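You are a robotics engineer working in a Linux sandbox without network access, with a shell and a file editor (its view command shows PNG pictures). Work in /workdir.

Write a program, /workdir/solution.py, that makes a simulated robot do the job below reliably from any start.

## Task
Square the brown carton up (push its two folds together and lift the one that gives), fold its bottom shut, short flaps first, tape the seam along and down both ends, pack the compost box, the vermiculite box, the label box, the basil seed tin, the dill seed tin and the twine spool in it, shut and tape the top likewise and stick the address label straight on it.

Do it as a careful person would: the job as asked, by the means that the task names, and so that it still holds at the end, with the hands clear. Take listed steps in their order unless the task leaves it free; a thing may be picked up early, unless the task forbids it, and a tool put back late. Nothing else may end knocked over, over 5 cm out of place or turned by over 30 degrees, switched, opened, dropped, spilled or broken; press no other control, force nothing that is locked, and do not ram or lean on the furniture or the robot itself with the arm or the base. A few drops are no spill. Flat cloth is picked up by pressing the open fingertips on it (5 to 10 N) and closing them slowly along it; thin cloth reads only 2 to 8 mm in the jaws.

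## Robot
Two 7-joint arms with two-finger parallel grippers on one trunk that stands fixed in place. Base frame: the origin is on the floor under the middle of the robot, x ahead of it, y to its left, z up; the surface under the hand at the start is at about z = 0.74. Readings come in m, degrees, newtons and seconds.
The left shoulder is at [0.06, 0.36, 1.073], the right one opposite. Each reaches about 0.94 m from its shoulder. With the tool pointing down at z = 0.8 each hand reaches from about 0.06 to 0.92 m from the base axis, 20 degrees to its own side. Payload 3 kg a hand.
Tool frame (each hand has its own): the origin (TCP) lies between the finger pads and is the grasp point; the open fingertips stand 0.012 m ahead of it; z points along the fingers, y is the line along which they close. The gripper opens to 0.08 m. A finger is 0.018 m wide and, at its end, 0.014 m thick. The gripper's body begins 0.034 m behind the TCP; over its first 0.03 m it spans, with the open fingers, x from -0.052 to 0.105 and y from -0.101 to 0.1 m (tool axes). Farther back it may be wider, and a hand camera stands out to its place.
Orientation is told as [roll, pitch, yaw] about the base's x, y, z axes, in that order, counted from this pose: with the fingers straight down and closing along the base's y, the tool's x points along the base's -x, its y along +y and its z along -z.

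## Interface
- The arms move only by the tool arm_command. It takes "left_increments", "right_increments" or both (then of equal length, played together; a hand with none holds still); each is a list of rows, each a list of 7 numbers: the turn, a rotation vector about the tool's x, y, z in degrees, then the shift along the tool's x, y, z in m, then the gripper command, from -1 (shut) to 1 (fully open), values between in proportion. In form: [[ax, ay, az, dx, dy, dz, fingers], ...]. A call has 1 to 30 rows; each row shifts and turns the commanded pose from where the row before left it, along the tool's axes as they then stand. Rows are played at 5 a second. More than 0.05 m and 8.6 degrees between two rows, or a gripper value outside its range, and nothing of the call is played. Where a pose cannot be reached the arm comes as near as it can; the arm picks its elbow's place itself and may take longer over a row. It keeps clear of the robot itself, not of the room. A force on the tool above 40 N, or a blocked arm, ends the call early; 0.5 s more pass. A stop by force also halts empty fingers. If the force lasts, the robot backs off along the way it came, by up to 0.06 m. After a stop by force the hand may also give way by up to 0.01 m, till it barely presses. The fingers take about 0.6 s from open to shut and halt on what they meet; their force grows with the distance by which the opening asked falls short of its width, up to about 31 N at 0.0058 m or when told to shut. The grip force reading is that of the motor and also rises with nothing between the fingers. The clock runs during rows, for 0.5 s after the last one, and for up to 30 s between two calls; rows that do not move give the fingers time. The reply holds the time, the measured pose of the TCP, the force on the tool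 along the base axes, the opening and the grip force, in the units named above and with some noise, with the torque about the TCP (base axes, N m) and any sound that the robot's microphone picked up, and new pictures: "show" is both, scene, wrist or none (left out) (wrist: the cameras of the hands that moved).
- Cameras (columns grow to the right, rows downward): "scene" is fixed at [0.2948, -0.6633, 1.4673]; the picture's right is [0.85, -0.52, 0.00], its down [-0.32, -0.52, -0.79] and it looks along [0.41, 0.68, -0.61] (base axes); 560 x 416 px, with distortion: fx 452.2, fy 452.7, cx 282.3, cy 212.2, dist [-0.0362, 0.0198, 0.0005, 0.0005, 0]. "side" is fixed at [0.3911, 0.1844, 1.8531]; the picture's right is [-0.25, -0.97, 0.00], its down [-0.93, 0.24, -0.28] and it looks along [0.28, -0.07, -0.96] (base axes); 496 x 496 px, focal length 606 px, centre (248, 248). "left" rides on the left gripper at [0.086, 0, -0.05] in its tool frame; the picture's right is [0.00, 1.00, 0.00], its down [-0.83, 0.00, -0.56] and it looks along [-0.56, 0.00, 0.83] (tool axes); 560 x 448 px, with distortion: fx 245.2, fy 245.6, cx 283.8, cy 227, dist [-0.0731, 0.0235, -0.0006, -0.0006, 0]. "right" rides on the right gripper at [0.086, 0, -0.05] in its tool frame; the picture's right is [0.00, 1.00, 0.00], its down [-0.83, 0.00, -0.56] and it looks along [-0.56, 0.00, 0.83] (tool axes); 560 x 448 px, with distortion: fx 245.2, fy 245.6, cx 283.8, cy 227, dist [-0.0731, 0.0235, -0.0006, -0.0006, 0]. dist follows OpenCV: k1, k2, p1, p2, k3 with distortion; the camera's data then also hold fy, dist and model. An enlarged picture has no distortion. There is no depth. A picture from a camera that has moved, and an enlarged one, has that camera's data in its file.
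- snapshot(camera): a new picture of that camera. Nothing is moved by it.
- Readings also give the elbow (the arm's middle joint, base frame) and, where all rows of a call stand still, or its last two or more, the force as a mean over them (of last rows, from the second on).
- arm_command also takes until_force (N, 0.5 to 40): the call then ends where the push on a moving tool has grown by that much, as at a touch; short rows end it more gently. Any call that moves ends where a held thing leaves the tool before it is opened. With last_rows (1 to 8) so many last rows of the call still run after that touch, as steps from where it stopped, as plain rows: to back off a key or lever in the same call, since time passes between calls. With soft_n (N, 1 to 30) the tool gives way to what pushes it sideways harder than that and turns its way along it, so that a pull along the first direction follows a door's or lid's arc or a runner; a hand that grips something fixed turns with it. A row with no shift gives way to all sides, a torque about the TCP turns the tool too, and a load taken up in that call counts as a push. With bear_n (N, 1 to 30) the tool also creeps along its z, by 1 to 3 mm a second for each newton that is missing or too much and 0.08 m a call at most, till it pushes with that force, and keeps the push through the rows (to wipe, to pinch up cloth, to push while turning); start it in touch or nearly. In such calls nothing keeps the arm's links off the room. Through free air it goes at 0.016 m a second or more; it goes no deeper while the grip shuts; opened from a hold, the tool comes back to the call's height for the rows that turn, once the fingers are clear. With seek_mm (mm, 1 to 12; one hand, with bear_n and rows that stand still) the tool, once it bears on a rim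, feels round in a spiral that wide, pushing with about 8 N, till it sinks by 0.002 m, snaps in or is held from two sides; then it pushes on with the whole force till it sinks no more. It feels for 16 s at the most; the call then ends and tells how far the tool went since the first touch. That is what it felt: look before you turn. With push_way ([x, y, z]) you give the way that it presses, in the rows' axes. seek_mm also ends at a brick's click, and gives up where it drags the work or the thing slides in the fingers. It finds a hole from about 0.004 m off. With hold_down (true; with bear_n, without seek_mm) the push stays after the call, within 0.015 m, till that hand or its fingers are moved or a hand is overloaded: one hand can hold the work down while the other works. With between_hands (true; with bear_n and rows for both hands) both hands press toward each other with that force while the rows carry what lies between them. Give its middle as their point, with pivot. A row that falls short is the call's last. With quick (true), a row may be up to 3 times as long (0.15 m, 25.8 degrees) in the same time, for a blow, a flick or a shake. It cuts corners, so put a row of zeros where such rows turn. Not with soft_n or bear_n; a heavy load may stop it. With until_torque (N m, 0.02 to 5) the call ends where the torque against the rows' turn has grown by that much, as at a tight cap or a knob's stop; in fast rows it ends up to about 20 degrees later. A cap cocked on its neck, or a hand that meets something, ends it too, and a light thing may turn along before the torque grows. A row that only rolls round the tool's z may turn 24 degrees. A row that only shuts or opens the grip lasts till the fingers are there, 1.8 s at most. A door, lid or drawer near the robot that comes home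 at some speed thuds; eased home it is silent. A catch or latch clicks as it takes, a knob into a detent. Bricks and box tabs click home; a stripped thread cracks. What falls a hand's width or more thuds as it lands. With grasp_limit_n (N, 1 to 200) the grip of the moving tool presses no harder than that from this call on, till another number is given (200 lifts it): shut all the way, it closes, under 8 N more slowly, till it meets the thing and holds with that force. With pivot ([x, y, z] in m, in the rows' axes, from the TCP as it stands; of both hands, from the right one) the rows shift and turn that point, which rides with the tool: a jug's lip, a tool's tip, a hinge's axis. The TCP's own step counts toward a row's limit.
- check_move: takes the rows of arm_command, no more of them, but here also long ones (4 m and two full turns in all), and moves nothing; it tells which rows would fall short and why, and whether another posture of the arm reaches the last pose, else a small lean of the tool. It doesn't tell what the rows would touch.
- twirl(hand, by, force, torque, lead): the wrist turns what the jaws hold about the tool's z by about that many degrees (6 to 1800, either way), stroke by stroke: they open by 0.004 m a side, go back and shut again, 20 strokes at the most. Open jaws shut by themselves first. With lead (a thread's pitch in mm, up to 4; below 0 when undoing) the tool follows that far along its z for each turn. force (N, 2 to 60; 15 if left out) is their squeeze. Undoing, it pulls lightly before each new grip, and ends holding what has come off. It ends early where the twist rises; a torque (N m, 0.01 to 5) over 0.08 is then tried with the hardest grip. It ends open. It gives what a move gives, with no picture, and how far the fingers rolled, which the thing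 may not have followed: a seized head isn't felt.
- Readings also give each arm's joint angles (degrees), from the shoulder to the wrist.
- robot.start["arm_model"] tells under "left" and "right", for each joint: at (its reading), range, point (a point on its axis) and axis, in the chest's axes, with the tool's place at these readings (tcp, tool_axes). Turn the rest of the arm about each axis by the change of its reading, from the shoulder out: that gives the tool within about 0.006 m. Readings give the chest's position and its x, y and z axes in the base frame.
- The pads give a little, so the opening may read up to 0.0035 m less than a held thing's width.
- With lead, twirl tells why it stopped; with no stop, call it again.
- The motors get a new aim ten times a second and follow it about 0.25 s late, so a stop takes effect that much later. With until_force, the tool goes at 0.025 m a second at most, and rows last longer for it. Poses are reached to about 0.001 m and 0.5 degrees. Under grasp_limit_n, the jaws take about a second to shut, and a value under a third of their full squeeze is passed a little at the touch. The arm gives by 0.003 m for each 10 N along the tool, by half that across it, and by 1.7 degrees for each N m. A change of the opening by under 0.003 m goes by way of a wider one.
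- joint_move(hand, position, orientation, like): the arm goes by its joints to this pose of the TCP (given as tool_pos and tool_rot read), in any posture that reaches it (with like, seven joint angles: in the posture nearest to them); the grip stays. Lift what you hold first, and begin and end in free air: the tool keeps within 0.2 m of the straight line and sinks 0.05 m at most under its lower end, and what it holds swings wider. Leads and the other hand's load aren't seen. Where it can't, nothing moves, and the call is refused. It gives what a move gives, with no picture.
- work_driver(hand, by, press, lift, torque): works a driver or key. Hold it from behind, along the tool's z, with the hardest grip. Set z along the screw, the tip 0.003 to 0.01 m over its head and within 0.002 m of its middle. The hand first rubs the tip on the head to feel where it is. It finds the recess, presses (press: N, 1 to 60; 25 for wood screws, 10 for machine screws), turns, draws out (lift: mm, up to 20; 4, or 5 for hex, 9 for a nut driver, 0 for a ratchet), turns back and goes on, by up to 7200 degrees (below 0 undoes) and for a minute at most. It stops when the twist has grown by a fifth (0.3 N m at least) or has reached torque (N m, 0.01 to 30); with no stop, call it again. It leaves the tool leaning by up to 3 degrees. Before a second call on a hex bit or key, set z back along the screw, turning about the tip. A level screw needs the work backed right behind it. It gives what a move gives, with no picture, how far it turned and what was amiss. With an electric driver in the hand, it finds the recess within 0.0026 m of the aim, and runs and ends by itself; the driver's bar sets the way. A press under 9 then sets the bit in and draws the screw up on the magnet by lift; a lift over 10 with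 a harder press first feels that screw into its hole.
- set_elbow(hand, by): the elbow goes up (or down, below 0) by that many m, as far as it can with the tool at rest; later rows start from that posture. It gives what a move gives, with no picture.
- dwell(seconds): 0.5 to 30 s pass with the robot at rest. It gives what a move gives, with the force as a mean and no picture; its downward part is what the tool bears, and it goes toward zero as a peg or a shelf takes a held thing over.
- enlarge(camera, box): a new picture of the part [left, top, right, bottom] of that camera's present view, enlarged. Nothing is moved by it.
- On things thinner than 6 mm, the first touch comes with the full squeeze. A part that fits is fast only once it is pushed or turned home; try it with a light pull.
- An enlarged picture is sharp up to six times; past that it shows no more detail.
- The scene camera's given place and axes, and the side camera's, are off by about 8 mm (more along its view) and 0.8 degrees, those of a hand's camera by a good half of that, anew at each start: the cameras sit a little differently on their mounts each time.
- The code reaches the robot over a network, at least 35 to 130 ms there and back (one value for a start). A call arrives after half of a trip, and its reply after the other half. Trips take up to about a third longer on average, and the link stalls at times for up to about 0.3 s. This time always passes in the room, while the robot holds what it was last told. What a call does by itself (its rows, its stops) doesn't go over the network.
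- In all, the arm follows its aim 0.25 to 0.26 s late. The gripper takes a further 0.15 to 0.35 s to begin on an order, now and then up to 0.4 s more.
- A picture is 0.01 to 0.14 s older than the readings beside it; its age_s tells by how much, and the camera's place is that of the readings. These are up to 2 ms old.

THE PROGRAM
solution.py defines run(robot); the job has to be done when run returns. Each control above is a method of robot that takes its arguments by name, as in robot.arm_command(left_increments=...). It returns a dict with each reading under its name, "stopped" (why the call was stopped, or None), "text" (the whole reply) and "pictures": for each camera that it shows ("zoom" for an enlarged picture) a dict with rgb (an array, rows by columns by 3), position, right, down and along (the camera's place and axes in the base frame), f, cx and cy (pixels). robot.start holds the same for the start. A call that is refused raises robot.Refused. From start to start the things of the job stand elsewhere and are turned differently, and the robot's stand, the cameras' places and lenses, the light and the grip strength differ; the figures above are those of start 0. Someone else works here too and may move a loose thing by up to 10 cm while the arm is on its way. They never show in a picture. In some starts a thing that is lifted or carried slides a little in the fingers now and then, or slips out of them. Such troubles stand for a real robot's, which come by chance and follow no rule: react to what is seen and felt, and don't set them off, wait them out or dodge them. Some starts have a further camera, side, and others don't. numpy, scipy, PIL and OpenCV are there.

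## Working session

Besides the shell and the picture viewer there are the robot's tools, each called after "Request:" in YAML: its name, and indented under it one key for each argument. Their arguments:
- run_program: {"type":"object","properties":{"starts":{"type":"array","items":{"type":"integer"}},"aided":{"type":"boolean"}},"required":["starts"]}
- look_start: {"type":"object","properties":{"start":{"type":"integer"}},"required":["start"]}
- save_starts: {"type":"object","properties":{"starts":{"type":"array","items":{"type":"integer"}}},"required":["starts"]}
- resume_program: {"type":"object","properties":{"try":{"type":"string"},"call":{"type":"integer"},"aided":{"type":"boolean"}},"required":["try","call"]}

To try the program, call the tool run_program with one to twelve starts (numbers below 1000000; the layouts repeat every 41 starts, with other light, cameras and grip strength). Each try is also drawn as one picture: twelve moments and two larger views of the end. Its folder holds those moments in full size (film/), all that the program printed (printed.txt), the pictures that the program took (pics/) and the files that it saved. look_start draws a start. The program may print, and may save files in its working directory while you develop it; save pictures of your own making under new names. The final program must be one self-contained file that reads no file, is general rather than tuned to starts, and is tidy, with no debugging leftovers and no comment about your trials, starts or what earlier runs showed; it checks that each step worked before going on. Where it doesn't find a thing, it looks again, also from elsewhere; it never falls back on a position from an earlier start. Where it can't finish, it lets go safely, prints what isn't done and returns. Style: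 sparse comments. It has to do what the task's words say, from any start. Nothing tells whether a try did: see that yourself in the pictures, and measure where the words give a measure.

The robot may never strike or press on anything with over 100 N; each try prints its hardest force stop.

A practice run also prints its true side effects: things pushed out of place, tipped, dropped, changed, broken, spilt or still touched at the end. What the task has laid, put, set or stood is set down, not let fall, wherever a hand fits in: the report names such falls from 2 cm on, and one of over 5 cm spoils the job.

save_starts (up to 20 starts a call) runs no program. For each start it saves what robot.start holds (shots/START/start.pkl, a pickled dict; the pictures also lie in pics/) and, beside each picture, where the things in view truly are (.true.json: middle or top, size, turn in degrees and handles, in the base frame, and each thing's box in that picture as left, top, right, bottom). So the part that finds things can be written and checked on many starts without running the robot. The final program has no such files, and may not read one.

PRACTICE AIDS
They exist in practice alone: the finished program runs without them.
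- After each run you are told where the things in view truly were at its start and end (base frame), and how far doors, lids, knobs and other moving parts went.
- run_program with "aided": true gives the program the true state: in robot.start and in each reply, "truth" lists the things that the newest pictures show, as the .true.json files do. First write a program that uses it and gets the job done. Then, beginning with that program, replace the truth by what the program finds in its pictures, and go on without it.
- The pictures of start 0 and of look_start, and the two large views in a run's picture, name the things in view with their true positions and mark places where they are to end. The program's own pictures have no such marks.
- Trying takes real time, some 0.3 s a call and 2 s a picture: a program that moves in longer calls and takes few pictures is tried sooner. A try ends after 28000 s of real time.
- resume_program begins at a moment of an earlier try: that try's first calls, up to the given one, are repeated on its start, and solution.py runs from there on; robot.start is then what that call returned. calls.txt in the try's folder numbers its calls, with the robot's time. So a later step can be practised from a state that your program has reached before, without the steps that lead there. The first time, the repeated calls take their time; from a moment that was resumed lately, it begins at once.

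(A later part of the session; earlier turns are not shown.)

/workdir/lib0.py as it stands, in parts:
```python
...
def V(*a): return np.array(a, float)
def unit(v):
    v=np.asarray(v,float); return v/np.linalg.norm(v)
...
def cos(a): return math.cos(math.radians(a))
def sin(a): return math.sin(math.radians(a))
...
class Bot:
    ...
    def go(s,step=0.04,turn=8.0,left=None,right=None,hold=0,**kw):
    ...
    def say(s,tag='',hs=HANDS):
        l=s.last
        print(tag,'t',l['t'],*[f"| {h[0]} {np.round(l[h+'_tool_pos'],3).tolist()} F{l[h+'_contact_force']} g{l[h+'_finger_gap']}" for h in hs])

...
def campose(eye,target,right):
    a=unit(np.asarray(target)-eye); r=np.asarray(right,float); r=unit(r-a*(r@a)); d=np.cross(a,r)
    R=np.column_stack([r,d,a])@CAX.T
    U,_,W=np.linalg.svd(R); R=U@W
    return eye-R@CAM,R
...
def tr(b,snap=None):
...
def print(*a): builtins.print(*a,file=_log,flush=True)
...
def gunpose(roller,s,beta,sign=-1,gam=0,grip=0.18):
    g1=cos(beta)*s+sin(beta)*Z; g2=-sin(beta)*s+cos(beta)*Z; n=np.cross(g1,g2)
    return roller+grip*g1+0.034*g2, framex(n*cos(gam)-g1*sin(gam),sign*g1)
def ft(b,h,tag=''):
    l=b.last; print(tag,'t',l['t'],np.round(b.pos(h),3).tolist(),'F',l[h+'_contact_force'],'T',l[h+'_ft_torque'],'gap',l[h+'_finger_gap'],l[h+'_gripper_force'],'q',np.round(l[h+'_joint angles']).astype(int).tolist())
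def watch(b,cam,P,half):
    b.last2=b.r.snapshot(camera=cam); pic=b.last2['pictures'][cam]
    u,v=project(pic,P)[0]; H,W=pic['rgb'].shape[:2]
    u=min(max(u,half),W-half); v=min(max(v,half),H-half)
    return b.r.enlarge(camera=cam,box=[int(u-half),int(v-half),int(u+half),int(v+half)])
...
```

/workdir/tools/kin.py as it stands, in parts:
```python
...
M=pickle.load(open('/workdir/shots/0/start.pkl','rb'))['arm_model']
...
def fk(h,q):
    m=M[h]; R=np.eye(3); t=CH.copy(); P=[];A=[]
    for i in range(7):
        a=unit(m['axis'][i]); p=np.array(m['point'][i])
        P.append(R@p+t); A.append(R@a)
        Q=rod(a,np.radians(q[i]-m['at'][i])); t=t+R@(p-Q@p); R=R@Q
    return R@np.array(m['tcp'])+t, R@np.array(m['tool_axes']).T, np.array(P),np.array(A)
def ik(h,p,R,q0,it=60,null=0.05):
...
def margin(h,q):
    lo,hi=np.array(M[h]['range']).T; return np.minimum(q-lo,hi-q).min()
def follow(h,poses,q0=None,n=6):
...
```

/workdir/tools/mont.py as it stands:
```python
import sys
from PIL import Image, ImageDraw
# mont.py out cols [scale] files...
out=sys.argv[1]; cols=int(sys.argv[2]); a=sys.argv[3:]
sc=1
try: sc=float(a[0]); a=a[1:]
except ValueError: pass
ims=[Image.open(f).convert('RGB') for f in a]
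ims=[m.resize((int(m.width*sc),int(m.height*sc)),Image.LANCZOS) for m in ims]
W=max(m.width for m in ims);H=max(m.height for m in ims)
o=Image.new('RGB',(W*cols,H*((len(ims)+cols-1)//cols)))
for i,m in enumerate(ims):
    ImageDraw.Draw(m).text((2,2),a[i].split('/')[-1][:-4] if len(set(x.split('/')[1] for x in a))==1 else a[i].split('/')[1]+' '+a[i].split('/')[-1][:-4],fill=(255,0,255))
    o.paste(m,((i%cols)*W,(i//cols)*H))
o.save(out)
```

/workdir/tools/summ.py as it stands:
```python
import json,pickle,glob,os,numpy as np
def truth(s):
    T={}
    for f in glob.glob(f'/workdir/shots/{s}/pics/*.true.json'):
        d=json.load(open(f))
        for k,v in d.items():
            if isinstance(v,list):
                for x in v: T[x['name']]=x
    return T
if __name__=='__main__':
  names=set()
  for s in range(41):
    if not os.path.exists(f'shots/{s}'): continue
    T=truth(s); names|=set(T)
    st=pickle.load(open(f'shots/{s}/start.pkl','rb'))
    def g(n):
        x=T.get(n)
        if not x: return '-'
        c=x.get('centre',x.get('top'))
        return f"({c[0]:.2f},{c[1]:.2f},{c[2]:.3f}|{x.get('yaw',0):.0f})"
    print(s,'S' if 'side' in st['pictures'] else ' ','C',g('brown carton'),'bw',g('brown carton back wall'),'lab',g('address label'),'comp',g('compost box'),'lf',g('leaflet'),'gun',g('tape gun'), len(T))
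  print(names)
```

```bash
cd /workdir && d=$(ls -d runs/*|tail -1); cut -c1-260 $d/log.txt; tail -12 $d/calls.txt | tr '\n' ';'; python3 tools/mont.py tmp/a.png 3 0.8 $(ls $d/pics/*zoom.png | tail -5) $d/film/11*
```

```text
roller -0.005892327561055123 -0.0052766641266489556 -9.122190366465728e-05
edge0 t 289.6 [0.573, -0.162, 1.086] F [2.8, -5.0, -3.5] T [-0.68, -0.43, -0.05] gap 0.0221 30.9 q [103, -41, -80, 153, 10, -26, -35]
   ! ['heard: rip']
edge30 t 290.9 [0.573, -0.161, 1.09] F [1.9, -3.0, -2.4] T [-0.3, -0.18, 0.04] gap 0.0221 30.5 q [102, -41, -79, 153, 10, -25, -35]
edge60 t 292.3 [0.571, -0.159, 1.094] F [1.8, -3.6, -3.5] T [-0.5, -0.3, 0.01] gap 0.022 31.4 q [102, -40, -78, 153, 11, -26, -34]
edge90 t 293.8 [0.569, -0.157, 1.096] F [3.1, -3.8, -2.8] T [-0.72, -0.46, 0.01] gap 0.022 31.1 q [101, -40, -77, 153, 11, -26, -34]
top0.02 t 295.4 [0.555, -0.137, 1.102] F [5.3, -7.4, 4.8] T [-0.82, -0.73, -0.17] gap 0.0238 31.2 q [102, -36, -74, 154, 13, -29, -33]
 t 295.4 | l [0.411, 0.072, 0.935] F[-0.7, 1.2, 8.6] g0.0796
   truth C[0.398, -0.045, 0.866] yaw-55.0 tilt90 bbf=87.3 bw=89.9 fbf=87.5 lbf=89.5 ltf=-0.0 lw=90.1
top0.04 t 297.2 [0.541, -0.116, 1.106] F [5.7, -7.2, 11.0] T [-0.84, -0.92, -0.16] gap 0.0268 30.9 q [104, -31, -72, 155, 15, -32, -31]
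 t 297.2 | l [0.411, 0.072, 0.935] F[-0.6, 1.0, 8.6] g0.0796
   truth C[0.398, -0.045, 0.866] yaw-55.0 tilt90 bbf=87.3 bw=89.9 fbf=87.5 lbf=89.5 ltf=-0.0 lw=90.1
top0.06 t 298.9 [0.526, -0.094, 1.108] F [6.0, -6.0, 8.3] T [-1.11, -1.14, -0.16] gap 0.0293 31.2 q [105, -27, -69, 155, 18, -34, -30]
 t 298.9 | l [0.411, 0.072, 0.935] F[-2.2, 2.0, 8.7] g0.0796
   truth C[0.398, -0.045, 0.866] yaw-55.0 tilt90 bbf=87.3 bw=89.9 fbf=87.5 lbf=89.5 ltf=-0.0 lw=90.1
top0.09 t 300.9 [0.506, -0.062, 1.108] F [7.0, -7.2, 1.9] T [-1.58, -1.36, 0.06] gap 0.0333 31.1 q [81, -11, -45, 156, 5, -34, -8]
 t 300.9 | l [0.41, 0.073, 0.935] F[-4.9, 2.6, 10.5] g0.0799
   truth C[0.395, -0.045, 0.866] yaw-57.0 tilt90 bbf=87.3 bw=89.2 fbf=87.5 lbf=89.6 ltf=-0.0 lw=90.8
   ! ['heard: rip']
top0.12 t 302.9 [0.479, -0.027, 1.111] F [0.7, -0.2, -4.3] T [0.08, 0.03, -0.02] gap 0.0219 31.2 q [59, -9, -17, 156, 12, -33, -5]
 t 302.9 | l [0.41, 0.073, 0.934] F[-0.2, 0.5, 2.7] g0.0796
   truth C[0.385, -0.04, 0.866] yaw-60.0 tilt90 bbf=90.3 bw=87.6 fbf=90.0 lbf=90.0 lw=92.4 rbf=90.0
   truth C[0.385, -0.04, 0.866] yaw-60.0 tilt90 bbf=90.3 bw=87.6 fbf=89.9 lbf=90.0 lw=92.4 rbf=90.0
   truth C[0.385, -0.04, 0.866] yaw-60.0 tilt90 bbf=90.3 bw=87.6 fbf=89.9 lbf=90.0 lw=92.4 rbf=90.0 rw=92.4
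149 303.5 s snapshot;150 303.6 s enlarge;151 303.7 s snapshot;152 303.9 s enlarge;153 305.7 s arm_command;154 305.9 s snapshot;155 307.7 s arm_command;156 307.8 s snapshot;157 307.9 s snapshot;158 308.1 s enlarge;159 308.2 s snapshot;160 308.4 s enlarge;
```

View /workdir/tmp/a.png

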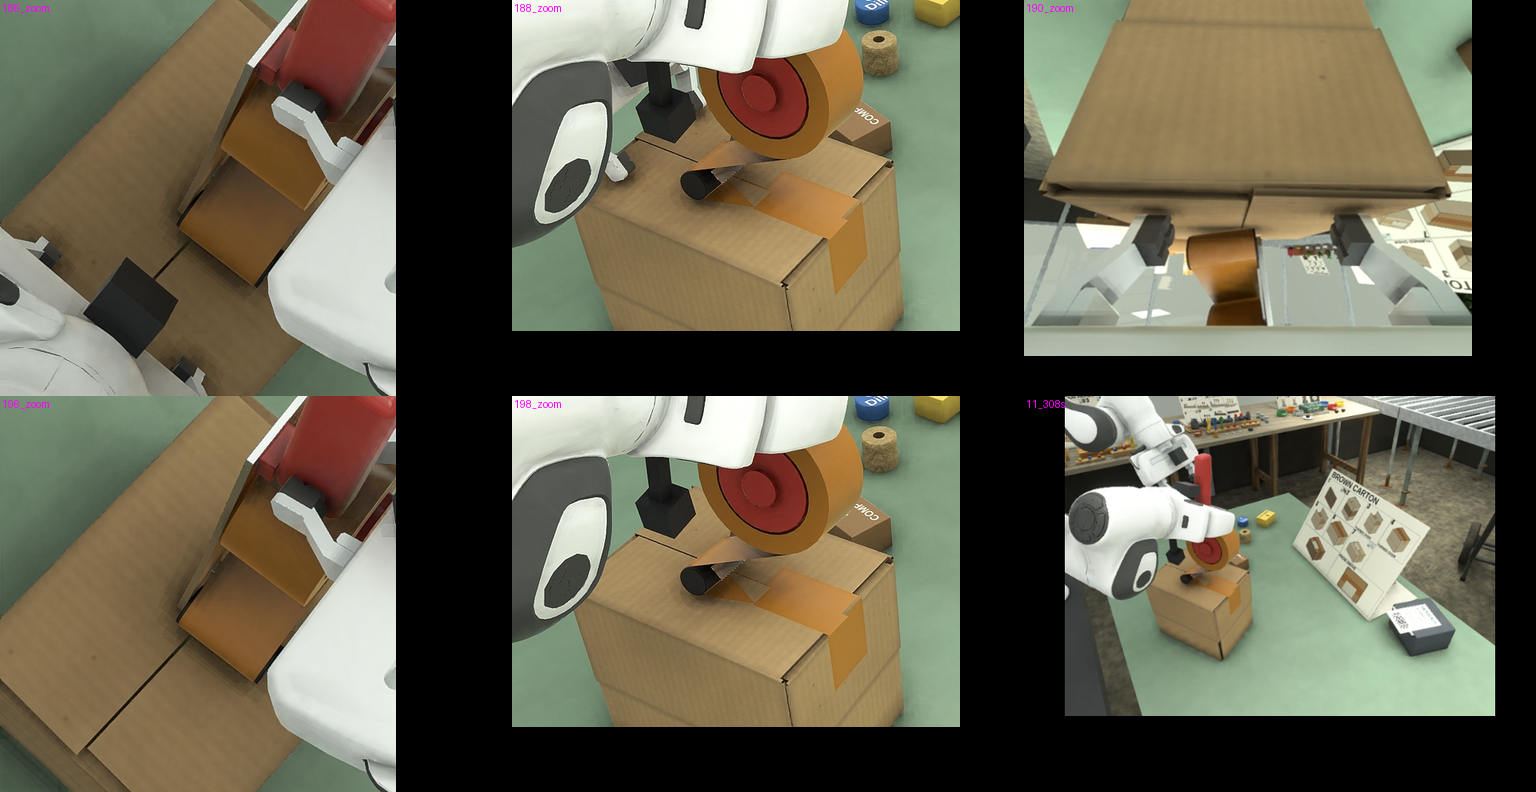

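```bash
cd /workdir
cat > exp.py <<'E'
def run(robot):
    b=Bot(robot); h='right'; gam=25
    print([x for x in robot.snapshot(camera='scene')['truth'] if 'tape' in x['name']])
    O=V(0.451,-0.001,0.866); u=V(cos(-60),sin(-60),0); s=-u; n=np.cross(s,Z)
    G=lambda p,t: gunpose(p,s,90-t,-1,gam)
    top=O+0.0545*Z; E2=top+0.1085*s
    b.go(left=[campose(E2+0.2*n+0.2*s+0.03*Z,E2,np.cross(-n-s,Z))],step=0.03)
    b.go(right=[G(top+0.02*s+0.016*Z,0)],step=0.01,hold=2); ft(b,h,'re')
    b.go(right=[G(top+0.02*s,0)],step=0.002,until_force=3); ft(b,h,'touch')
    dz=(b.cmd[h][0]-G(top,0)[0])@Z; print(dz)
    for d in (0.05,0.08,0.105):
        b.go(right=[G(top+d*s+(dz-0.002)*Z,0)],step=0.01,hold=2); ft(b,h,f'top{d}')
    watch(b,'left',E2,100)
    for d in (0.03,0.075):
        b.go(right=[G(E2+d*s+dz*Z,5)],step=0.01,hold=2); ft(b,h,f'out{d}')
    watch(b,'left',E2+0.03*s,100)
    for a in (20,35,45,52,58,64):
        b.go(right=[G(E2+0.075*(cos(a)*s-sin(a)*Z)+dz*(sin(a)*s+cos(a)*Z),8)],step=0.005,hold=2); ft(b,h,f'arc{a}')
        if a in(45,58,64): watch(b,'left',E2+0.03*s-0.02*Z,100)
    b.go(right=[(b.cmd[h][0]+0.03*s,None),(b.cmd[h][0]+0.03*s+0.1*Z,None)],step=0.01,hold=2); ft(b,h,'away')
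    watch(b,'left',E2+0.03*s,100)
E
cat lib0.py exp.py > solution.py
```

```text
(no output)
```

Request:
resume_program:
  try: "runs/024_start0"
  call: 160
  aided: true

```text
start 0: the program ran to its end; ended at 342 s after 28 calls; force stops 0; side effects: kit gun is still touched; picture: runs/025_start0/film.png
truly, at the start (base frame, m): brown carton middle [0.634, 0.004, 0.742], turned -86.0 degrees; compost box middle [0.635, 0.193, 0.76], turned 109.0 degrees; brown carton inside top [0.589, 0.001, 0.818], turned -86.0 degrees; vermiculite box middle [0.852, 0.389, 0.758], turned -154.0 degrees; label box middle [0.634, 0.453, 0.75], turned -50.0 degrees; basil seed tin middle [0.6, 0.285, 0.752], turned -125.0 degrees; dill seed tin middle [0.766, 0.424, 0.752], turned 13.0 degrees; twine spool middle [0.725, 0.318, 0.76], turned -132.0 degrees; address label middle [0.89, -0.315, 0.815], turned -108.0 degrees; brown carton back wall middle [0.644, -0.146, 0.751], turned to 178.0 degrees (shut 90.0, open 0.0); brown carton back bottom flap middle [0.555, -0.151, 0.751], turned to 0.0 degrees (shut 90.0, open 0.0); brown carton right wall middle [0.646, -0.176, 0.744], turned to 2.0 degrees (shut 90.0, open 0.0); brown carton right bottom flap middle [0.561, -0.181, 0.744], turned to -0.0 degrees (shut 90.0, open 0.0); brown carton back top flap middle [0.732, -0.14, 0.751], turned to 0.0 degrees (shut 90.0, open 0.0); brown carton right top flap middle [0.73, -0.17, 0.744], turned to -0.0 degrees (shut 90.0, open 0.0); brown carton front bottom flap middle [0.545, -0.002, 0.742], turned to 0.0 degrees (shut 90.0, open 0.0)
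truly, at the end (base frame, m): brown carton middle [0.399, -0.064, 0.866], turned -60.0 degrees; compost box middle [0.632, 0.201, 0.76], turned 101.0 degrees; brown carton inside top [0.466, -0.026, 0.911], turned -60.0 degrees; vermiculite box middle [0.852, 0.389, 0.758], turned -154.0 degrees; label box middle [0.634, 0.453, 0.75], turned -50.0 degrees; basil seed tin middle [0.6, 0.285, 0.752], turned -125.0 degrees; dill seed tin middle [0.766, 0.424, 0.752], turned 13.0 degrees; twine spool middle [0.725, 0.318, 0.76], turned -132.0 degrees; address label middle [0.89, -0.315, 0.815], turned -108.0 degrees; red tape gun middle [0.374, 0.128, 1.104], turned -104.0 degrees; brown carton left wall middle [0.411, 0.07, 0.866], turned to 92.4 degrees (shut 90.0, open 0.0); brown carton left top flap middle [0.411, 0.07, 0.782], turned to -0.0 degrees (shut 90.0, open 0.0); brown carton left bottom flap middle [0.431, 0.037, 0.913], turned to 89.9 degrees (shut 90.0, open 0.0); brown carton back wall middle [0.529, 0.018, 0.866], turned to 87.6 degrees (shut 90.0, open 0.0); brown carton back bottom flap middle [0.496, -0.001, 0.917], turned to 90.2 degrees (shut 90.0, open 0.0); brown carton back top flap middle [0.529, 0.017, 0.778], turned to 0.5 degrees (shut 90.0, open 0.0)
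truly, parts that move: brown carton back wall turns from 90 (shut) to 0 (open) degrees: 178 at the start, 87.6 to 178 on the way, 87.6 at the end; brown carton back bottom flap turns from 90 (shut) to 0 (open) degrees: 0 at the start, 0 to 90.3 on the way, 90.2 at the end; brown carton right wall turns from 90 (shut) to 0 (open) degrees: 2 at the start, 2 to 92.4 on the way, 92.4 at the end; brown carton right bottom flap turns from 90 (shut) to 0 (open) degrees: -0 at the start, -0 to 90 on the way, 89.9 at the end; brown carton back top flap turns from 90 (shut) to 0 (open) degrees: 0 at the start, 0 to 0.5 on the way, 0.5 at the end; brown carton right top flap turns from 90 (shut) to 0 (open) degrees: -0 at the start, -0 to -0 on the way, -0 at the end; brown carton front bottom flap turns from 90 (shut) to 0 (open) degrees: 0 at the start, 0 to 90 on the way, 90 at the end; brown carton left bottom flap turns from 90 (shut) to 0 (open) degrees: 89.5 at the start, 89.5 to 90 on the way, 89.9 at the end
```

```bash
cd /workdir && d=$(ls -d runs/*|tail -1); cut -c1-260 $d/log.txt; tail -3 $d/calls.txt | tr '\n' ';'; python3 tools/mont.py tmp/a.png 3 0.8 $(ls $d/pics/*zoom.png | tail -6)
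```

```text
[{'name': 'red tape gun', 'centre': [0.486, -0.039, 1.069], 'size': [0.307, 0.125, 0.058], 'yaw': -175.0, 'tilt': 82, 'foot_top_z': [0.909, 1.229], 'handles': [[0.49, -0.024, 1.163]]}]
re t 315.0 [0.458, -0.013, 1.116] F [-0.1, 0.1, -5.5] T [0.12, 0.01, 0.01] gap 0.0219 30.5 q [28, -9, 25, 154, 37, -33, -19]
touch t 316.3 [0.458, -0.013, 1.114] F [0.4, 0.4, -1.8] T [0.08, 0.05, -0.01] gap 0.0219 30.7 q [21, -9, 32, 154, 35, -33, -16]
0.013299999999999867
top0.05 t 318.1 [0.443, 0.013, 1.113] F [0.1, -0.1, 2.5] T [0.21, 0.13, 0.01] gap 0.0219 31.2 q [7, -9, 51, 151, 42, -32, -18]
   ! ['heard: snap']
top0.08 t 319.8 [0.428, 0.04, 1.114] F [-0.3, -0.2, 4.3] T [0.16, 0.17, -0.02] gap 0.0219 31.2 q [-8, -9, 70, 148, 50, -32, -22]
top0.105 t 321.4 [0.415, 0.06, 1.113] F [0.6, -0.5, 6.2] T [0.25, 0.16, -0.01] gap 0.0219 31.1 q [-20, -12, 85, 145, 55, -31, -22]
out0.03 t 323.7 [0.39, 0.102, 1.116] F [-0.1, -0.3, -4.0] T [0.08, 0.06, -0.01] gap 0.0219 31.1 q [-26, -32, 92, 141, 60, -17, -17]
out0.075 t 325.8 [0.368, 0.142, 1.116] F [-0.7, -1.1, -4.1] T [0.1, 0.05, 0.0] gap 0.0219 31.3 q [-27, -45, 94, 136, 64, -8, -12]
arc20 t 328.4 [0.363, 0.15, 1.09] F [0.2, 0.0, -4.1] T [0.08, 0.03, 0.0] gap 0.0219 30.7 q [-29, -50, 98, 135, 64, -7, -10]
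arc35 t 330.2 [0.366, 0.146, 1.071] F [-0.6, -0.4, -3.4] T [0.14, 0.06, 0.01] gap 0.0219 31.0 q [-32, -46, 103, 136, 63, -13, -10]
arc45 t 331.9 [0.369, 0.14, 1.06] F [-0.1, 0.0, -3.5] T [0.13, 0.05, 0.01] gap 0.0219 31.2 q [-35, -42, 106, 137, 62, -17, -10]
arc52 t 333.6 [0.372, 0.134, 1.052] F [-0.1, 0.7, -3.2] T [0.17, 0.06, 0.04] gap 0.0219 30.7 q [-37, -40, 108, 138, 60, -20, -10]
arc58 t 335.7 [0.376, 0.129, 1.047] F [-0.8, -0.4, -1.7] T [0.16, 0.07, -0.03] gap 0.0219 31.0 q [-39, -38, 110, 139, 58, -22, -9]
arc64 t 337.5 [0.378, 0.124, 1.042] F [-0.5, 0.6, -2.3] T [0.12, 0.04, 0.01] gap 0.0219 31.2 q [-41, -36, 112, 140, 56, -24, -8]
   ! ['the left wrist leant on something, up to 6 N']
away t 341.4 [0.363, 0.149, 1.142] F [0.0, 0.7, -4.1] T [0.1, 0.04, 0.02] gap 0.0219 31.2 q [-25, -55, 88, 134, 64, 3, -10]
186 341.4 s arm_command;187 341.5 s snapshot;188 341.7 s enlarge;
```

View /workdir/tmp/a.png

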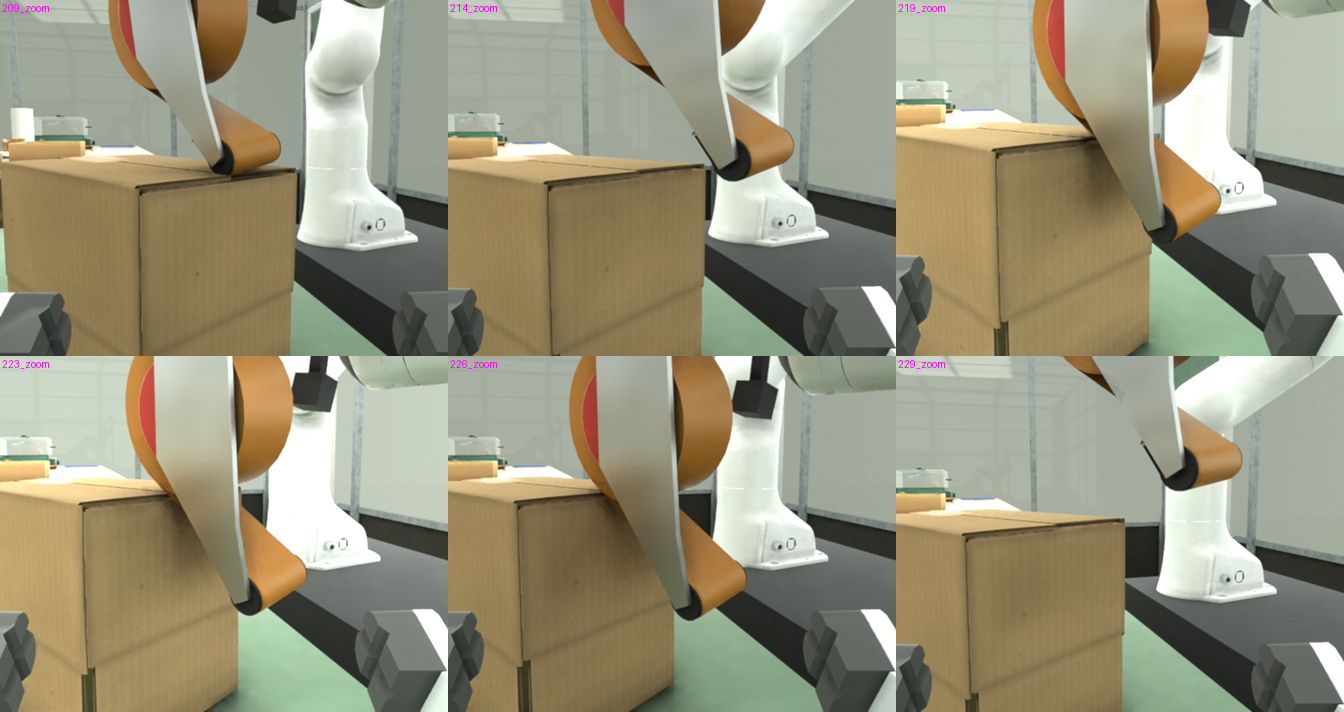

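```bash
cd /workdir
cat > exp.py <<'E'
def run(robot):
    b=Bot(robot); h='right'; gam=25
    O=V(0.462,-0.001,0.866); u=V(cos(-55),sin(-55),0); s=-u; n=np.cross(s,Z)
    G=lambda p,t: gunpose(p,s,90-t,-1,gam)
    top=O+0.0545*Z; E1=top-0.1085*s; E2=top+0.1085*s
    b.go(left=[(b.cmd['left'][0]-0.003*Z,None)],hold=2); b.say(); tr(b,'side')
    for ds,dz in ((-0.009,0.002),(-0.009,0.009),(-0.005,0.015),(0.002,0.015),(0.005,0.0105)):
        b.go(right=[G(E1+ds*s+dz*Z,-15)],step=0.004,hold=2); ft(b,h,f'edge{ds} {dz}')
    for d in (0.02,0.04,0.06,0.09,0.12):
        b.go(right=[G(E1+0.0105*Z+d*s,-15+d*125)],step=0.01,hold=2); ft(b,h,f'top{d}')
    tr(b,'side'); watch(b,'scene',top,70)
    b.go(left=[(b.cmd['left'][0]+0.03*Z,None)],step=0.005); tr(b,'side')
    b.go(left=[(b.cmd['left'][0]+0.1*Z+0.15*Y+0.1*X,None),campose(E2+0.24*n+0.06*s+0.07*Z,E2,np.cross(-n,Z))],step=0.03)
    for d in (0.15,0.18,0.21):
        b.go(right=[G(E1+0.0105*Z+d*s,0)],step=0.01,hold=2); ft(b,h,f'top{d}')
    watch(b,'left',E2,100)
    for d in (0.02,0.04,0.075):
        b.go(right=[G(E2+d*s+0.012*Z,5)],step=0.01,hold=2); ft(b,h,f'out{d}')
    watch(b,'left',E2+0.03*s,100)
    for a in (20,35,45,52,58):
        b.go(right=[G(E2+0.075*(cos(a)*s-sin(a)*Z)+0.012*(sin(a)*s+cos(a)*Z),8)],step=0.005,hold=2); ft(b,h,f'arc{a}')
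        if a in(35,58): watch(b,'left',E2+0.03*s-0.02*Z,100)
    b.go(right=[(b.cmd[h][0]+0.03*s,None),(b.cmd[h][0]+0.03*s+0.06*Z,None)],step=0.01,hold=2); ft(b,h,'away')
    watch(b,'left',E2+0.03*s,100)
E
cat lib0.py exp.py > solution.py
```

```text
(no output)
```

Request:
resume_program:
  try: "runs/023_start0"
  call: 132
  aided: true

```text
start 0: the program ran to its end; ended at 338 s after 40 calls; force stops 0; side effects: kit gun is still touched; picture: runs/026_start0/film.png
truly, at the start (base frame, m): brown carton middle [0.634, 0.004, 0.742], turned -86.0 degrees; compost box middle [0.635, 0.193, 0.76], turned 109.0 degrees; brown carton inside top [0.589, 0.001, 0.818], turned -86.0 degrees; vermiculite box middle [0.852, 0.389, 0.758], turned -154.0 degrees; label box middle [0.634, 0.453, 0.75], turned -50.0 degrees; basil seed tin middle [0.6, 0.285, 0.752], turned -125.0 degrees; dill seed tin middle [0.766, 0.424, 0.752], turned 13.0 degrees; twine spool middle [0.725, 0.318, 0.76], turned -132.0 degrees; address label middle [0.89, -0.315, 0.815], turned -108.0 degrees; brown carton back wall middle [0.644, -0.146, 0.751], turned to 178.0 degrees (shut 90.0, open 0.0); brown carton back bottom flap middle [0.555, -0.151, 0.751], turned to 0.0 degrees (shut 90.0, open 0.0); brown carton right wall middle [0.646, -0.176, 0.744], turned to 2.0 degrees (shut 90.0, open 0.0); brown carton right bottom flap middle [0.561, -0.181, 0.744], turned to -0.0 degrees (shut 90.0, open 0.0); brown carton back top flap middle [0.732, -0.14, 0.751], turned to 0.0 degrees (shut 90.0, open 0.0); brown carton right top flap middle [0.73, -0.17, 0.744], turned to -0.0 degrees (shut 90.0, open 0.0); brown carton front bottom flap middle [0.545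, -0.002, 0.742], turned to 0.0 degrees (shut 90.0, open 0.0)
truly, at the end (base frame, m): brown carton middle [0.404, -0.052, 0.866], turned -55.0 degrees; compost box middle [0.632, 0.201, 0.76], turned 101.0 degrees; brown carton inside top [0.467, -0.007, 0.911], turned -55.0 degrees; vermiculite box middle [0.852, 0.389, 0.758], turned -154.0 degrees; label box middle [0.634, 0.453, 0.75], turned -50.0 degrees; basil seed tin middle [0.6, 0.285, 0.752], turned -125.0 degrees; dill seed tin middle [0.766, 0.424, 0.752], turned 13.0 degrees; twine spool middle [0.725, 0.318, 0.76], turned -132.0 degrees; address label middle [0.89, -0.315, 0.815], turned -108.0 degrees; red tape gun middle [0.375, 0.13, 1.067], turned -53.0 degrees; brown carton left wall middle [0.405, 0.079, 0.866], turned to 89.7 degrees (shut 90.0, open 0.0); brown carton left bottom flap middle [0.427, 0.048, 0.913], turned to 90.0 degrees (shut 90.0, open 0.0); brown carton back wall middle [0.53, 0.037, 0.866], turned to 90.3 degrees (shut 90.0, open 0.0); brown carton back bottom flap middle [0.499, 0.014, 0.917], turned to 90.3 degrees (shut 90.0, open 0.0); brown carton left top flap middle [0.405, 0.079, 0.782], turned to -0.0 degrees (shut 90.0, open 0.0); brown carton back top flap middle [0.529, 0.036, 0.778], turned to 1.4 degrees (shut 90.0, open 0.0)
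truly, parts that move: brown carton back wall turns from 90 (shut) to 0 (open) degrees: 178 at the start, 90.3 to 178 on the way, 90.3 at the end; brown carton back bottom flap turns from 90 (shut) to 0 (open) degrees: 0 at the start, 0 to 90.3 on the way, 90.3 at the end; brown carton right wall turns from 90 (shut) to 0 (open) degrees: 2 at the start, 2 to 2 on the way, 2 at the end; brown carton right bottom flap turns from 90 (shut) to 0 (open) degrees: -0 at the start, -0 to 90 on the way, 90 at the end; brown carton back top flap turns from 90 (shut) to 0 (open) degrees: 0 at the start, 0 to 1.4 on the way, 1.4 at the end; brown carton right top flap turns from 90 (shut) to 0 (open) degrees: -0 at the start, -0 to -0 on the way, -0 at the end; brown carton front bottom flap turns from 90 (shut) to 0 (open) degrees: 0 at the start, 0 to 90.3 on the way, 90.3 at the end; brown carton left bottom flap turns from 90 (shut) to 0 (open) degrees: 89.5 at the start, 89.5 to 90 on the way, 90 at the end
```

```bash
cd /workdir && d=$(ls -d runs/*|tail -1); cut -c1-260 $d/log.txt; tail -3 $d/calls.txt | tr '\n' ';'; python3 tools/mont.py tmp/a.png 3 0.8 $(ls $d/pics/*zoom.png | tail -6)
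```

```text
 t 289.4 | l [0.411, 0.073, 0.933] F[-3.5, 1.5, 13.6] g0.0793 | r [0.572, -0.16, 1.08] F[2.8, -3.1, -4.6] g0.0221
   truth C[0.399, -0.045, 0.866] yaw-55.0 tilt90 bbf=90.3 bw=90.3 fbf=90.3 lbf=90.0 ltf=-0.0 lw=89.7
   ! ['heard: rip']
edge-0.009 0.002 t 291.2 [0.575, -0.162, 1.089] F [2.3, -2.1, -0.9] T [-0.35, -0.16, 0.0] gap 0.0221 30.6 q [103, -41, -80, 152, 10, -25, -35]
edge-0.009 0.009 t 292.7 [0.574, -0.162, 1.094] F [0.5, 0.5, -4.0] T [-0.02, 0.01, 0.03] gap 0.022 31.1 q [102, -41, -78, 152, 10, -25, -34]
edge-0.005 0.015 t 294.1 [0.572, -0.158, 1.101] F [-0.3, 0.8, -4.1] T [-0.02, 0.01, -0.02] gap 0.022 30.6 q [101, -40, -76, 152, 11, -24, -34]
edge0.002 0.015 t 295.6 [0.568, -0.153, 1.101] F [-0.7, 0.3, -3.9] T [-0.01, 0.0, 0.0] gap 0.022 31.1 q [101, -40, -76, 153, 12, -25, -33]
edge0.005 0.0105 t 297.0 [0.567, -0.15, 1.097] F [0.2, -0.1, 0.3] T [0.19, 0.2, -0.01] gap 0.022 30.6 q [102, -40, -77, 153, 12, -26, -33]
top0.02 t 298.6 [0.554, -0.132, 1.1] F [-0.2, -0.1, -0.3] T [0.16, 0.22, 0.02] gap 0.022 31.1 q [103, -36, -74, 154, 13, -28, -32]
   ! ['heard: rip']
top0.04 t 300.3 [0.538, -0.11, 1.103] F [-0.2, -0.1, 0.8] T [0.26, 0.31, -0.01] gap 0.022 31.2 q [104, -32, -72, 155, 16, -31, -30]
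   ! ['heard: rip']
top0.06 t 301.9 [0.522, -0.087, 1.106] F [-0.1, 0.5, -1.5] T [0.2, 0.19, 0.0] gap 0.022 31.0 q [104, -26, -68, 155, 17, -33, -27]
top0.09 t 303.9 [0.498, -0.053, 1.11] F [-0.1, 0.5, -1.5] T [0.1, 0.18, -0.02] gap 0.022 30.8 q [81, -12, -43, 156, 8, -33, -9]
top0.12 t 306.0 [0.475, -0.019, 1.113] F [0.2, 0.3, -4.8] T [0.06, 0.07, -0.01] gap 0.022 30.9 q [58, -8, -12, 155, 19, -33, -12]
   truth C[0.399, -0.045, 0.866] yaw-55.0 tilt90 bbf=90.3 bw=90.3 fbf=90.3 lbf=90.0 ltf=-0.0 lw=89.7
   truth C[0.399, -0.045, 0.866] yaw-55.0 tilt90 bbf=90.3 bw=90.3 fbf=90.3 lbf=90.0 lw=89.7 rbf=90.0
top0.15 t 315.8 [0.457, 0.006, 1.114] F [0.4, -0.8, -3.2] T [0.08, 0.06, -0.03] gap 0.022 31.4 q [47, -7, 4, 153, 27, -33, -14]
   ! ['heard: snap']
top0.18 t 317.5 [0.44, 0.03, 1.115] F [0.1, 0.8, -4.0] T [0.04, 0.06, 0.02] gap 0.022 31.2 q [33, -6, 24, 151, 34, -33, -17]
top0.21 t 319.1 [0.423, 0.055, 1.115] F [-0.4, 1.3, -4.6] T [0.03, 0.02, 0.01] gap 0.022 30.8 q [11, -6, 50, 148, 42, -33, -20]
out0.02 t 321.4 [0.398, 0.089, 1.12] F [0.0, 0.3, -4.8] T [0.05, 0.07, 0.01] gap 0.022 31.3 q [-21, -12, 89, 142, 56, -29, -29]
   ! off right 0.0061
out0.04 t 322.8 [0.386, 0.105, 1.121] F [-0.3, -0.5, -4.0] T [0.03, 0.05, 0.0] gap 0.022 31.2 q [-24, -19, 92, 141, 56, -25, -24]
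out0.075 t 324.7 [0.367, 0.134, 1.114] F [0.4, 0.8, -4.2] T [0.08, 0.08, -0.02] gap 0.022 30.7 q [-28, -28, 98, 138, 61, -20, -21]
arc20 t 327.2 [0.362, 0.142, 1.088] F [0.0, 0.5, -3.8] T [0.11, 0.06, 0.03] gap 0.022 31.1 q [-33, -32, 104, 138, 60, -21, -19]
arc35 t 329.0 [0.366, 0.137, 1.069] F [-0.1, 0.2, -4.1] T [0.06, 0.09, 0.04] gap 0.022 31.1 q [-38, -30, 109, 139, 56, -25, -15]
arc45 t 330.9 [0.37, 0.132, 1.058] F [0.0, 0.5, -3.2] T [0.11, 0.06, -0.02] gap 0.022 30.9 q [-41, -28, 112, 140, 52, -28, -13]
arc52 t 332.4 [0.373, 0.127, 1.051] F [0.2, -0.4, -3.7] T [0.08, 0.07, -0.01] gap 0.022 31.0 q [-43, -28, 113, 142, 49, -29, -10]
arc58 t 333.8 [0.376, 0.123, 1.046] F [-0.7, 0.1, -1.6] T [0.08, 0.16, -0.01] gap 0.022 31.2 q [-45, -28, 115, 142, 47, -30, -8]
away t 337.7 [0.359, 0.147, 1.106] F [-0.2, -0.1, -4.1] T [0.07, 0.07, 0.02] gap 0.022 31.2 q [-28, -37, 97, 137, 58, -15, -15]
170 337.7 s arm_command;171 337.8 s snapshot;172 338.0 s enlarge;
```

View /workdir/tmp/a.png

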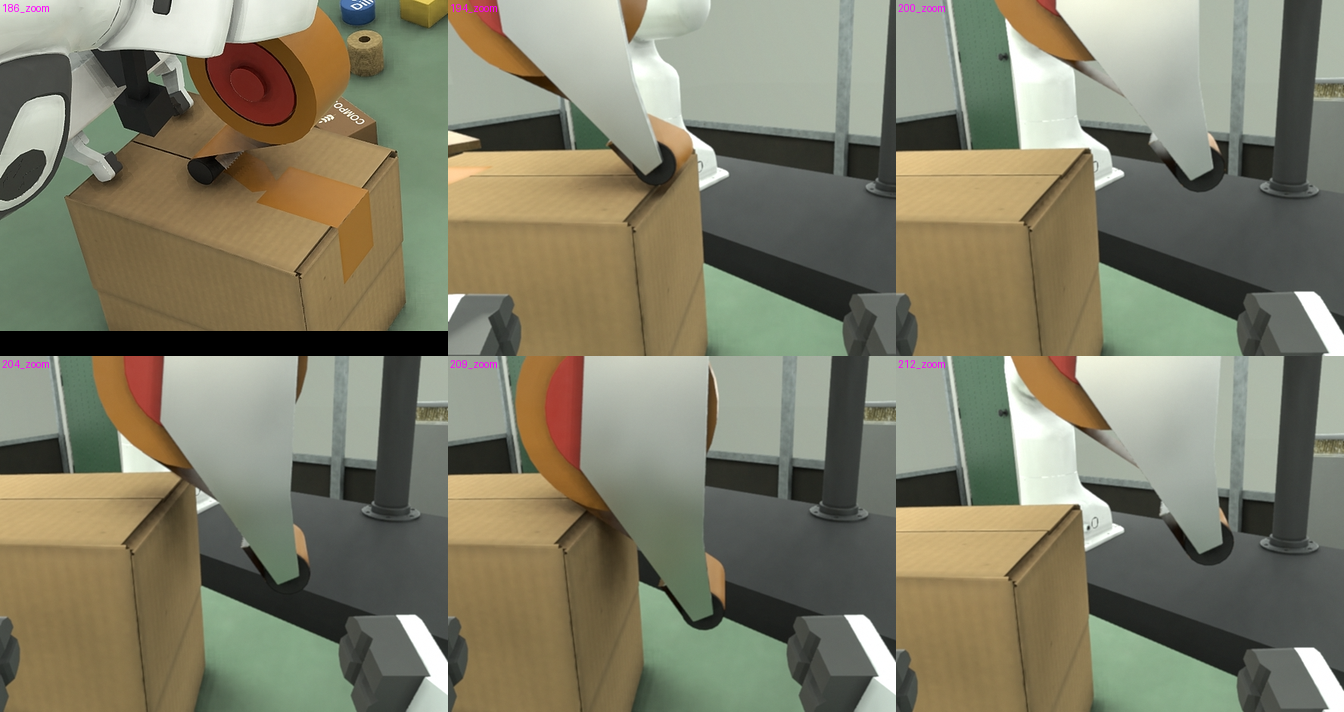

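```bash
cd /workdir
cat > tmp/x.py <<'E'
import sys; sys.path.insert(0,'/workdir/tools')
from kin import *
def path(O,az,ztop,sign,gam):
    s=V(cos(az),sin(az),0); top=V(O[0],O[1],ztop)
    E1=top-0.1205*s; E2=top+0.1205*s
    return [gunpose(p,s,90-t,sign,gam) for p,t in ((E1-0.03*s-0.05*Z,-25),(E1+0.012*Z,-20),(top+0.012*Z,10),(E2+0.012*Z,45),(E2,65),(E2-0.06*Z,70),(E2-0.06*Z,40))]
def best(h,P,sign):
    out=[]
    for seed in ([-10,30,20,110,110,70,-130+(180 if sign>0 else 0)],[-40,40,60,110,90,60,-130+(180 if sign>0 else 0)]):
        q,e=ik(h,*P[0],seed,it=60)
        if e>0.002: continue
        r=follow(h,P,q,n=3)
        out.append((min(margin(h,q) if e<0.002 else -1 for q,e in r),r))
    return max(out,key=lambda x:x[0]) if out else (-2,None)
for az in (135,150,165,180):
  for O in ((0.48,0.05),(0.5,-0.05),(0.55,0.05),(0.55,-0.05),(0.5,0.12)):
    for sign in (-1,1):
      for gam in (0,15):
        ms=[best('right',path(O,az,z,sign,gam),sign) for z in (0.92,0.848)]
        if min(m[0] for m in ms)>3: print(az,O,sign,gam,[int(m[0]) for m in ms],np.round(ms[1][1][0][0]).astype(int),np.round(ms[1][1][5][0]).astype(int),flush=True)
E
time python3 tmp/x.py
```

```text
165 (0.55, -0.05) 1 0 [5, 6] [-15  54  29  84  86  61  68] [-15  30  51 162 140  76 -88]
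180 (0.48, 0.05) 1 0 [5, 6] [ 1 56 26 78 85 64 72] [  1  26  46 162 135  77 -83]
180 (0.55, 0.05) 1 0 [11, 13] [ 9 71 17 49 83 69 85] [-17  35  54 154 123  65 -82]
180 (0.55, 0.05) 1 15 [6, 8] [15 76  7 34 74 74 99] [  7  19  42 160 152  74 -79]
180 (0.5, 0.12) 1 0 [15, 21] [11 65 24 61 85 61 78] [ -15   55   62  147  133   53 -100]
real	1m7.961s
user	1m5.787s
sys	0m0.109s
```

```bash
cd /workdir && cat > tmp/lay.py <<'E'
import sys; sys.path.insert(0,'/workdir/tools')
from summ import truth
import numpy as np, cv2
def draw(ss,fn):
    S=600; im=np.full((int(1.4*S),int(1.1*S),3),255,np.uint8)
    px=lambda p:(int(p[0]*S),int((0.7-p[1])*S))
    for k in range(0,12):
        cv2.line(im,px((k/10,-.7)),px((k/10,.7)),(225,225,225)); cv2.putText(im,str(k/10),px((k/10,-.69)),0,.35,(0,0,0))
    for k in range(-7,8):
        cv2.line(im,px((0,k/10)),px((1.1,k/10)),(225,225,225)); cv2.putText(im,str(k/10),px((0,k/10)),0,.35,(0,0,0))
    for s in ss:
        T=truth(s)
        for n,x in T.items():
            if 'size' not in x or 'centre' not in x: continue
            c=np.array(x['centre'][:2]); a=np.radians(x['yaw']); u=np.array([np.cos(a),np.sin(a)]); v=np.array([-u[1],u[0]]); L,W=x['size'][:2]
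            col=(0,140,0)
            if n=='brown carton': c=c+0.075*u; L,W=.36,.25; col=(120,200,240)
            if 'gun' in n: col=(0,0,255)
            if 'address' in n: col=(200,0,0)
            if 'leaflet' in n: col=(130,130,130)
            cv2.polylines(im,[np.array([px(c+i*L/2*u+j*W/2*v) for i,j in((1,1),(1,-1),(-1,-1),(-1,1))])],True,col,1)
    return im
fl=(1,19,31,33)
cv2.imwrite('tmp/a.png',np.hstack([draw([s for s in range(41) if s not in fl],''),draw(fl,'')]))
E
python3 tmp/lay.py
```

```text
(no output)
```

View /workdir/tmp/a.png

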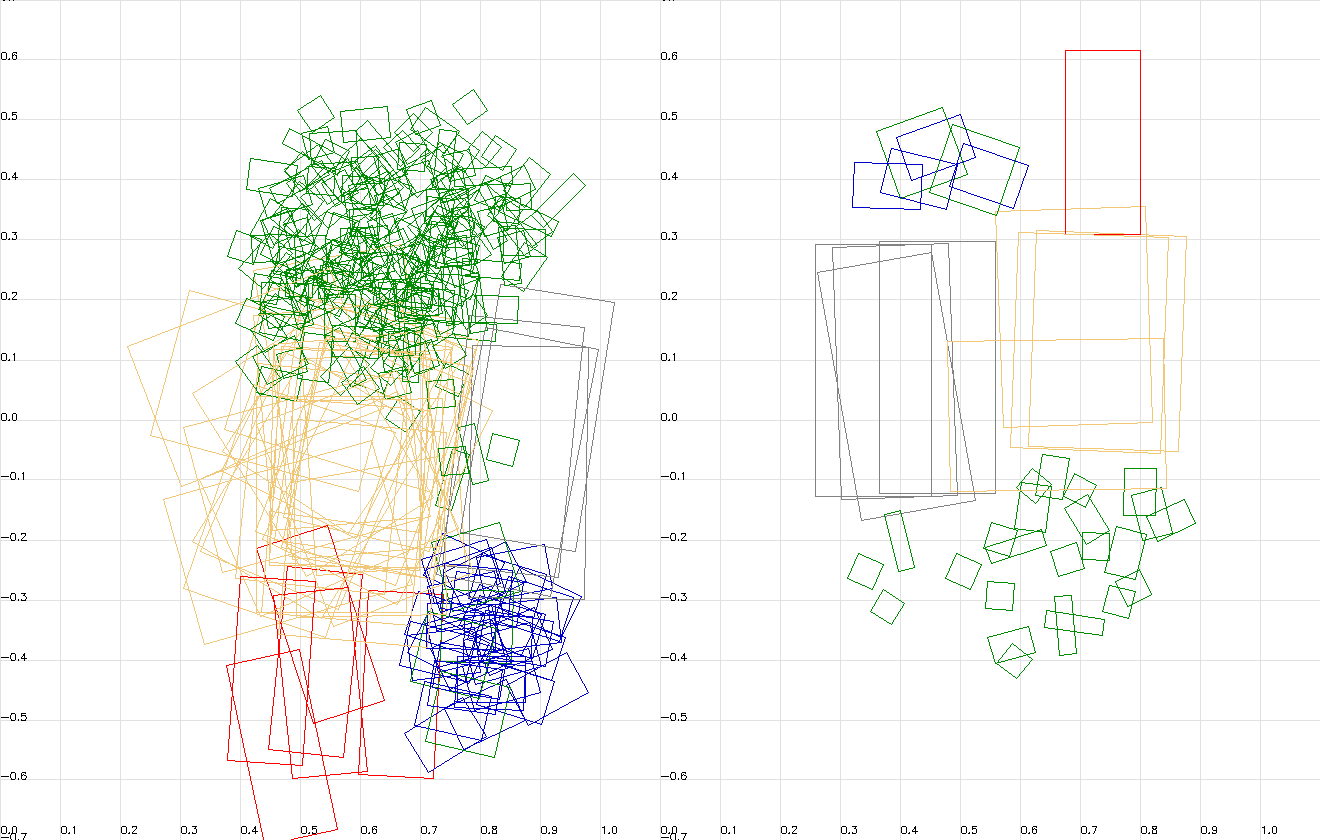

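```bash
cd /workdir
cat > tools/aik.py <<'E'
import sys; sys.path.insert(0,'/workdir/tools')
from kin import *
LO,HI=np.array(M['right']['range']).T
def sang(a,b,ax): return np.degrees(np.arctan2((np.cross(a,b)*ax).sum(-1),(a*b).sum(-1)))
def U(v): return v/np.linalg.norm(v,axis=-1,keepdims=True)
p0,Rz,P0,A0=fk('right',np.zeros(7))
def aik(p,R,q7,S=V(0.06,-0.36,1.073)):
    """all solutions [2 wrist branches, len(q7), 7]; nan where none"""
    z=R[:,2]; a6l=Rz.T@A0[5]; s7=np.sign(A0[6]@Rz[:,2]); x6l=Rz.T@X6
    c,s=np.cos(np.radians(-q7*s7)),np.sin(np.radians(-q7*s7))
    rz=lambda v: np.stack([c*v[0]-s*v[1],s*v[0]+c*v[1],0*c],-1)@R.T
    a6,x6=rz(a6l),rz(x6l)
    p6=p-D7*z-0.088*x6; r=p6-S; d=np.linalg.norm(r,axis=-1); e=r/d[:,None]
    L24,L46=np.hypot(.316,.0825),np.hypot(.384,.0825)
    with np.errstate(invalid='ignore'):
        w=np.arccos((L46**2+d*d-L24**2)/(2*L46*d)); al=w+np.arctan(.0825/.384)*SG
        be=np.arccos((L24**2+d*d-L46**2)/(2*L24*d))+np.arctan(.0825/.316)*SG
        ez,ex=e@z,(e*x6).sum(-1); out=[]
        for br in (1,-1):
            th=np.arctan2(ex,ez)+br*np.arccos(np.cos(al)/np.hypot(ez,ex))
            z5=np.cos(th)[:,None]*z+np.sin(th)[:,None]*x6
            up=-U(z5-e*(z5*e).sum(-1,keepdims=True))
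            z3=np.cos(be)[:,None]*e+np.sin(be)[:,None]*up
            a4=np.cross(up,e)*S4
            q2=np.degrees(np.arccos(z3[:,2])); q1=np.degrees(np.arctan2(z3[:,1],z3[:,0]))
            a2=np.stack([-np.sin(np.radians(q1)),np.cos(np.radians(q1)),0*q1],-1)
            q3=sang(a2*S4,a4,z3); q4=sang(z3,z5,a4); q5=sang(a4*S6,a6,z5); q6=sang(z5,z+0*z5,a6)
            q6=np.where(q6<-90,q6+360,q6)
            out.append(np.stack([q1,q2,q3,q4,q5,q6,q7],-1))
    return np.array(out)
X6=P0[6]-P0[4]; X6=unit(X6-A0[6]*(X6@A0[6])); D7=0.2104; SG=1; S4=np.sign(A0[3][1]); S6=np.sign(A0[3]@A0[5])
if __name__=='__main__':
    print(np.round(P0,3),np.round(A0,2),p0,Rz)
    for q in ([10,30,20,110,110,70,-130],[-40,40,60,130,20,-10,30]):
        p,R,_,_=fk('right',q); print(q,np.round(aik(p,R,V(q[6]))[:,0]))
E
python3 tools/aik.py
```

```text
[[ 0.06  -0.36   1.073]
 [ 0.06  -0.36   1.073]
 [ 0.06  -0.36   1.389]
 [ 0.143 -0.36   1.389]
 [ 0.06  -0.36   1.773]
 [ 0.06  -0.36   1.773]
 [-0.028 -0.36   1.88 ]] [[ 0.  0.  1.]
 [ 0.  1.  0.]
 [-0.  0.  1.]
 [ 0.  1.  0.]
 [-0. -0.  1.]
 [-0.  1. -0.]
 [-0.  0.  1.]] [-0.02809858 -0.36001144  1.97989043] [[ 9.99999996e-01  4.55230214e-06 -9.24458095e-05]
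 [-4.54987728e-06  1.00000000e+00  2.62299647e-05]
 [ 9.24459284e-05 -2.62295439e-05  1.00000000e+00]]
[10, 30, 20, 110, 110, 70, -130] [[  10.   30.   20.  110.  110.   70. -130.]
 [ -32.   70.   79.  110.   70.   27. -130.]]
[-40, 40, 60, 130, 20, -10, 30] [[ 89. 124. -96. 130. 160. 101.  30.]
 [-41.  40.  61. 130.  20. -10.  30.]]
```

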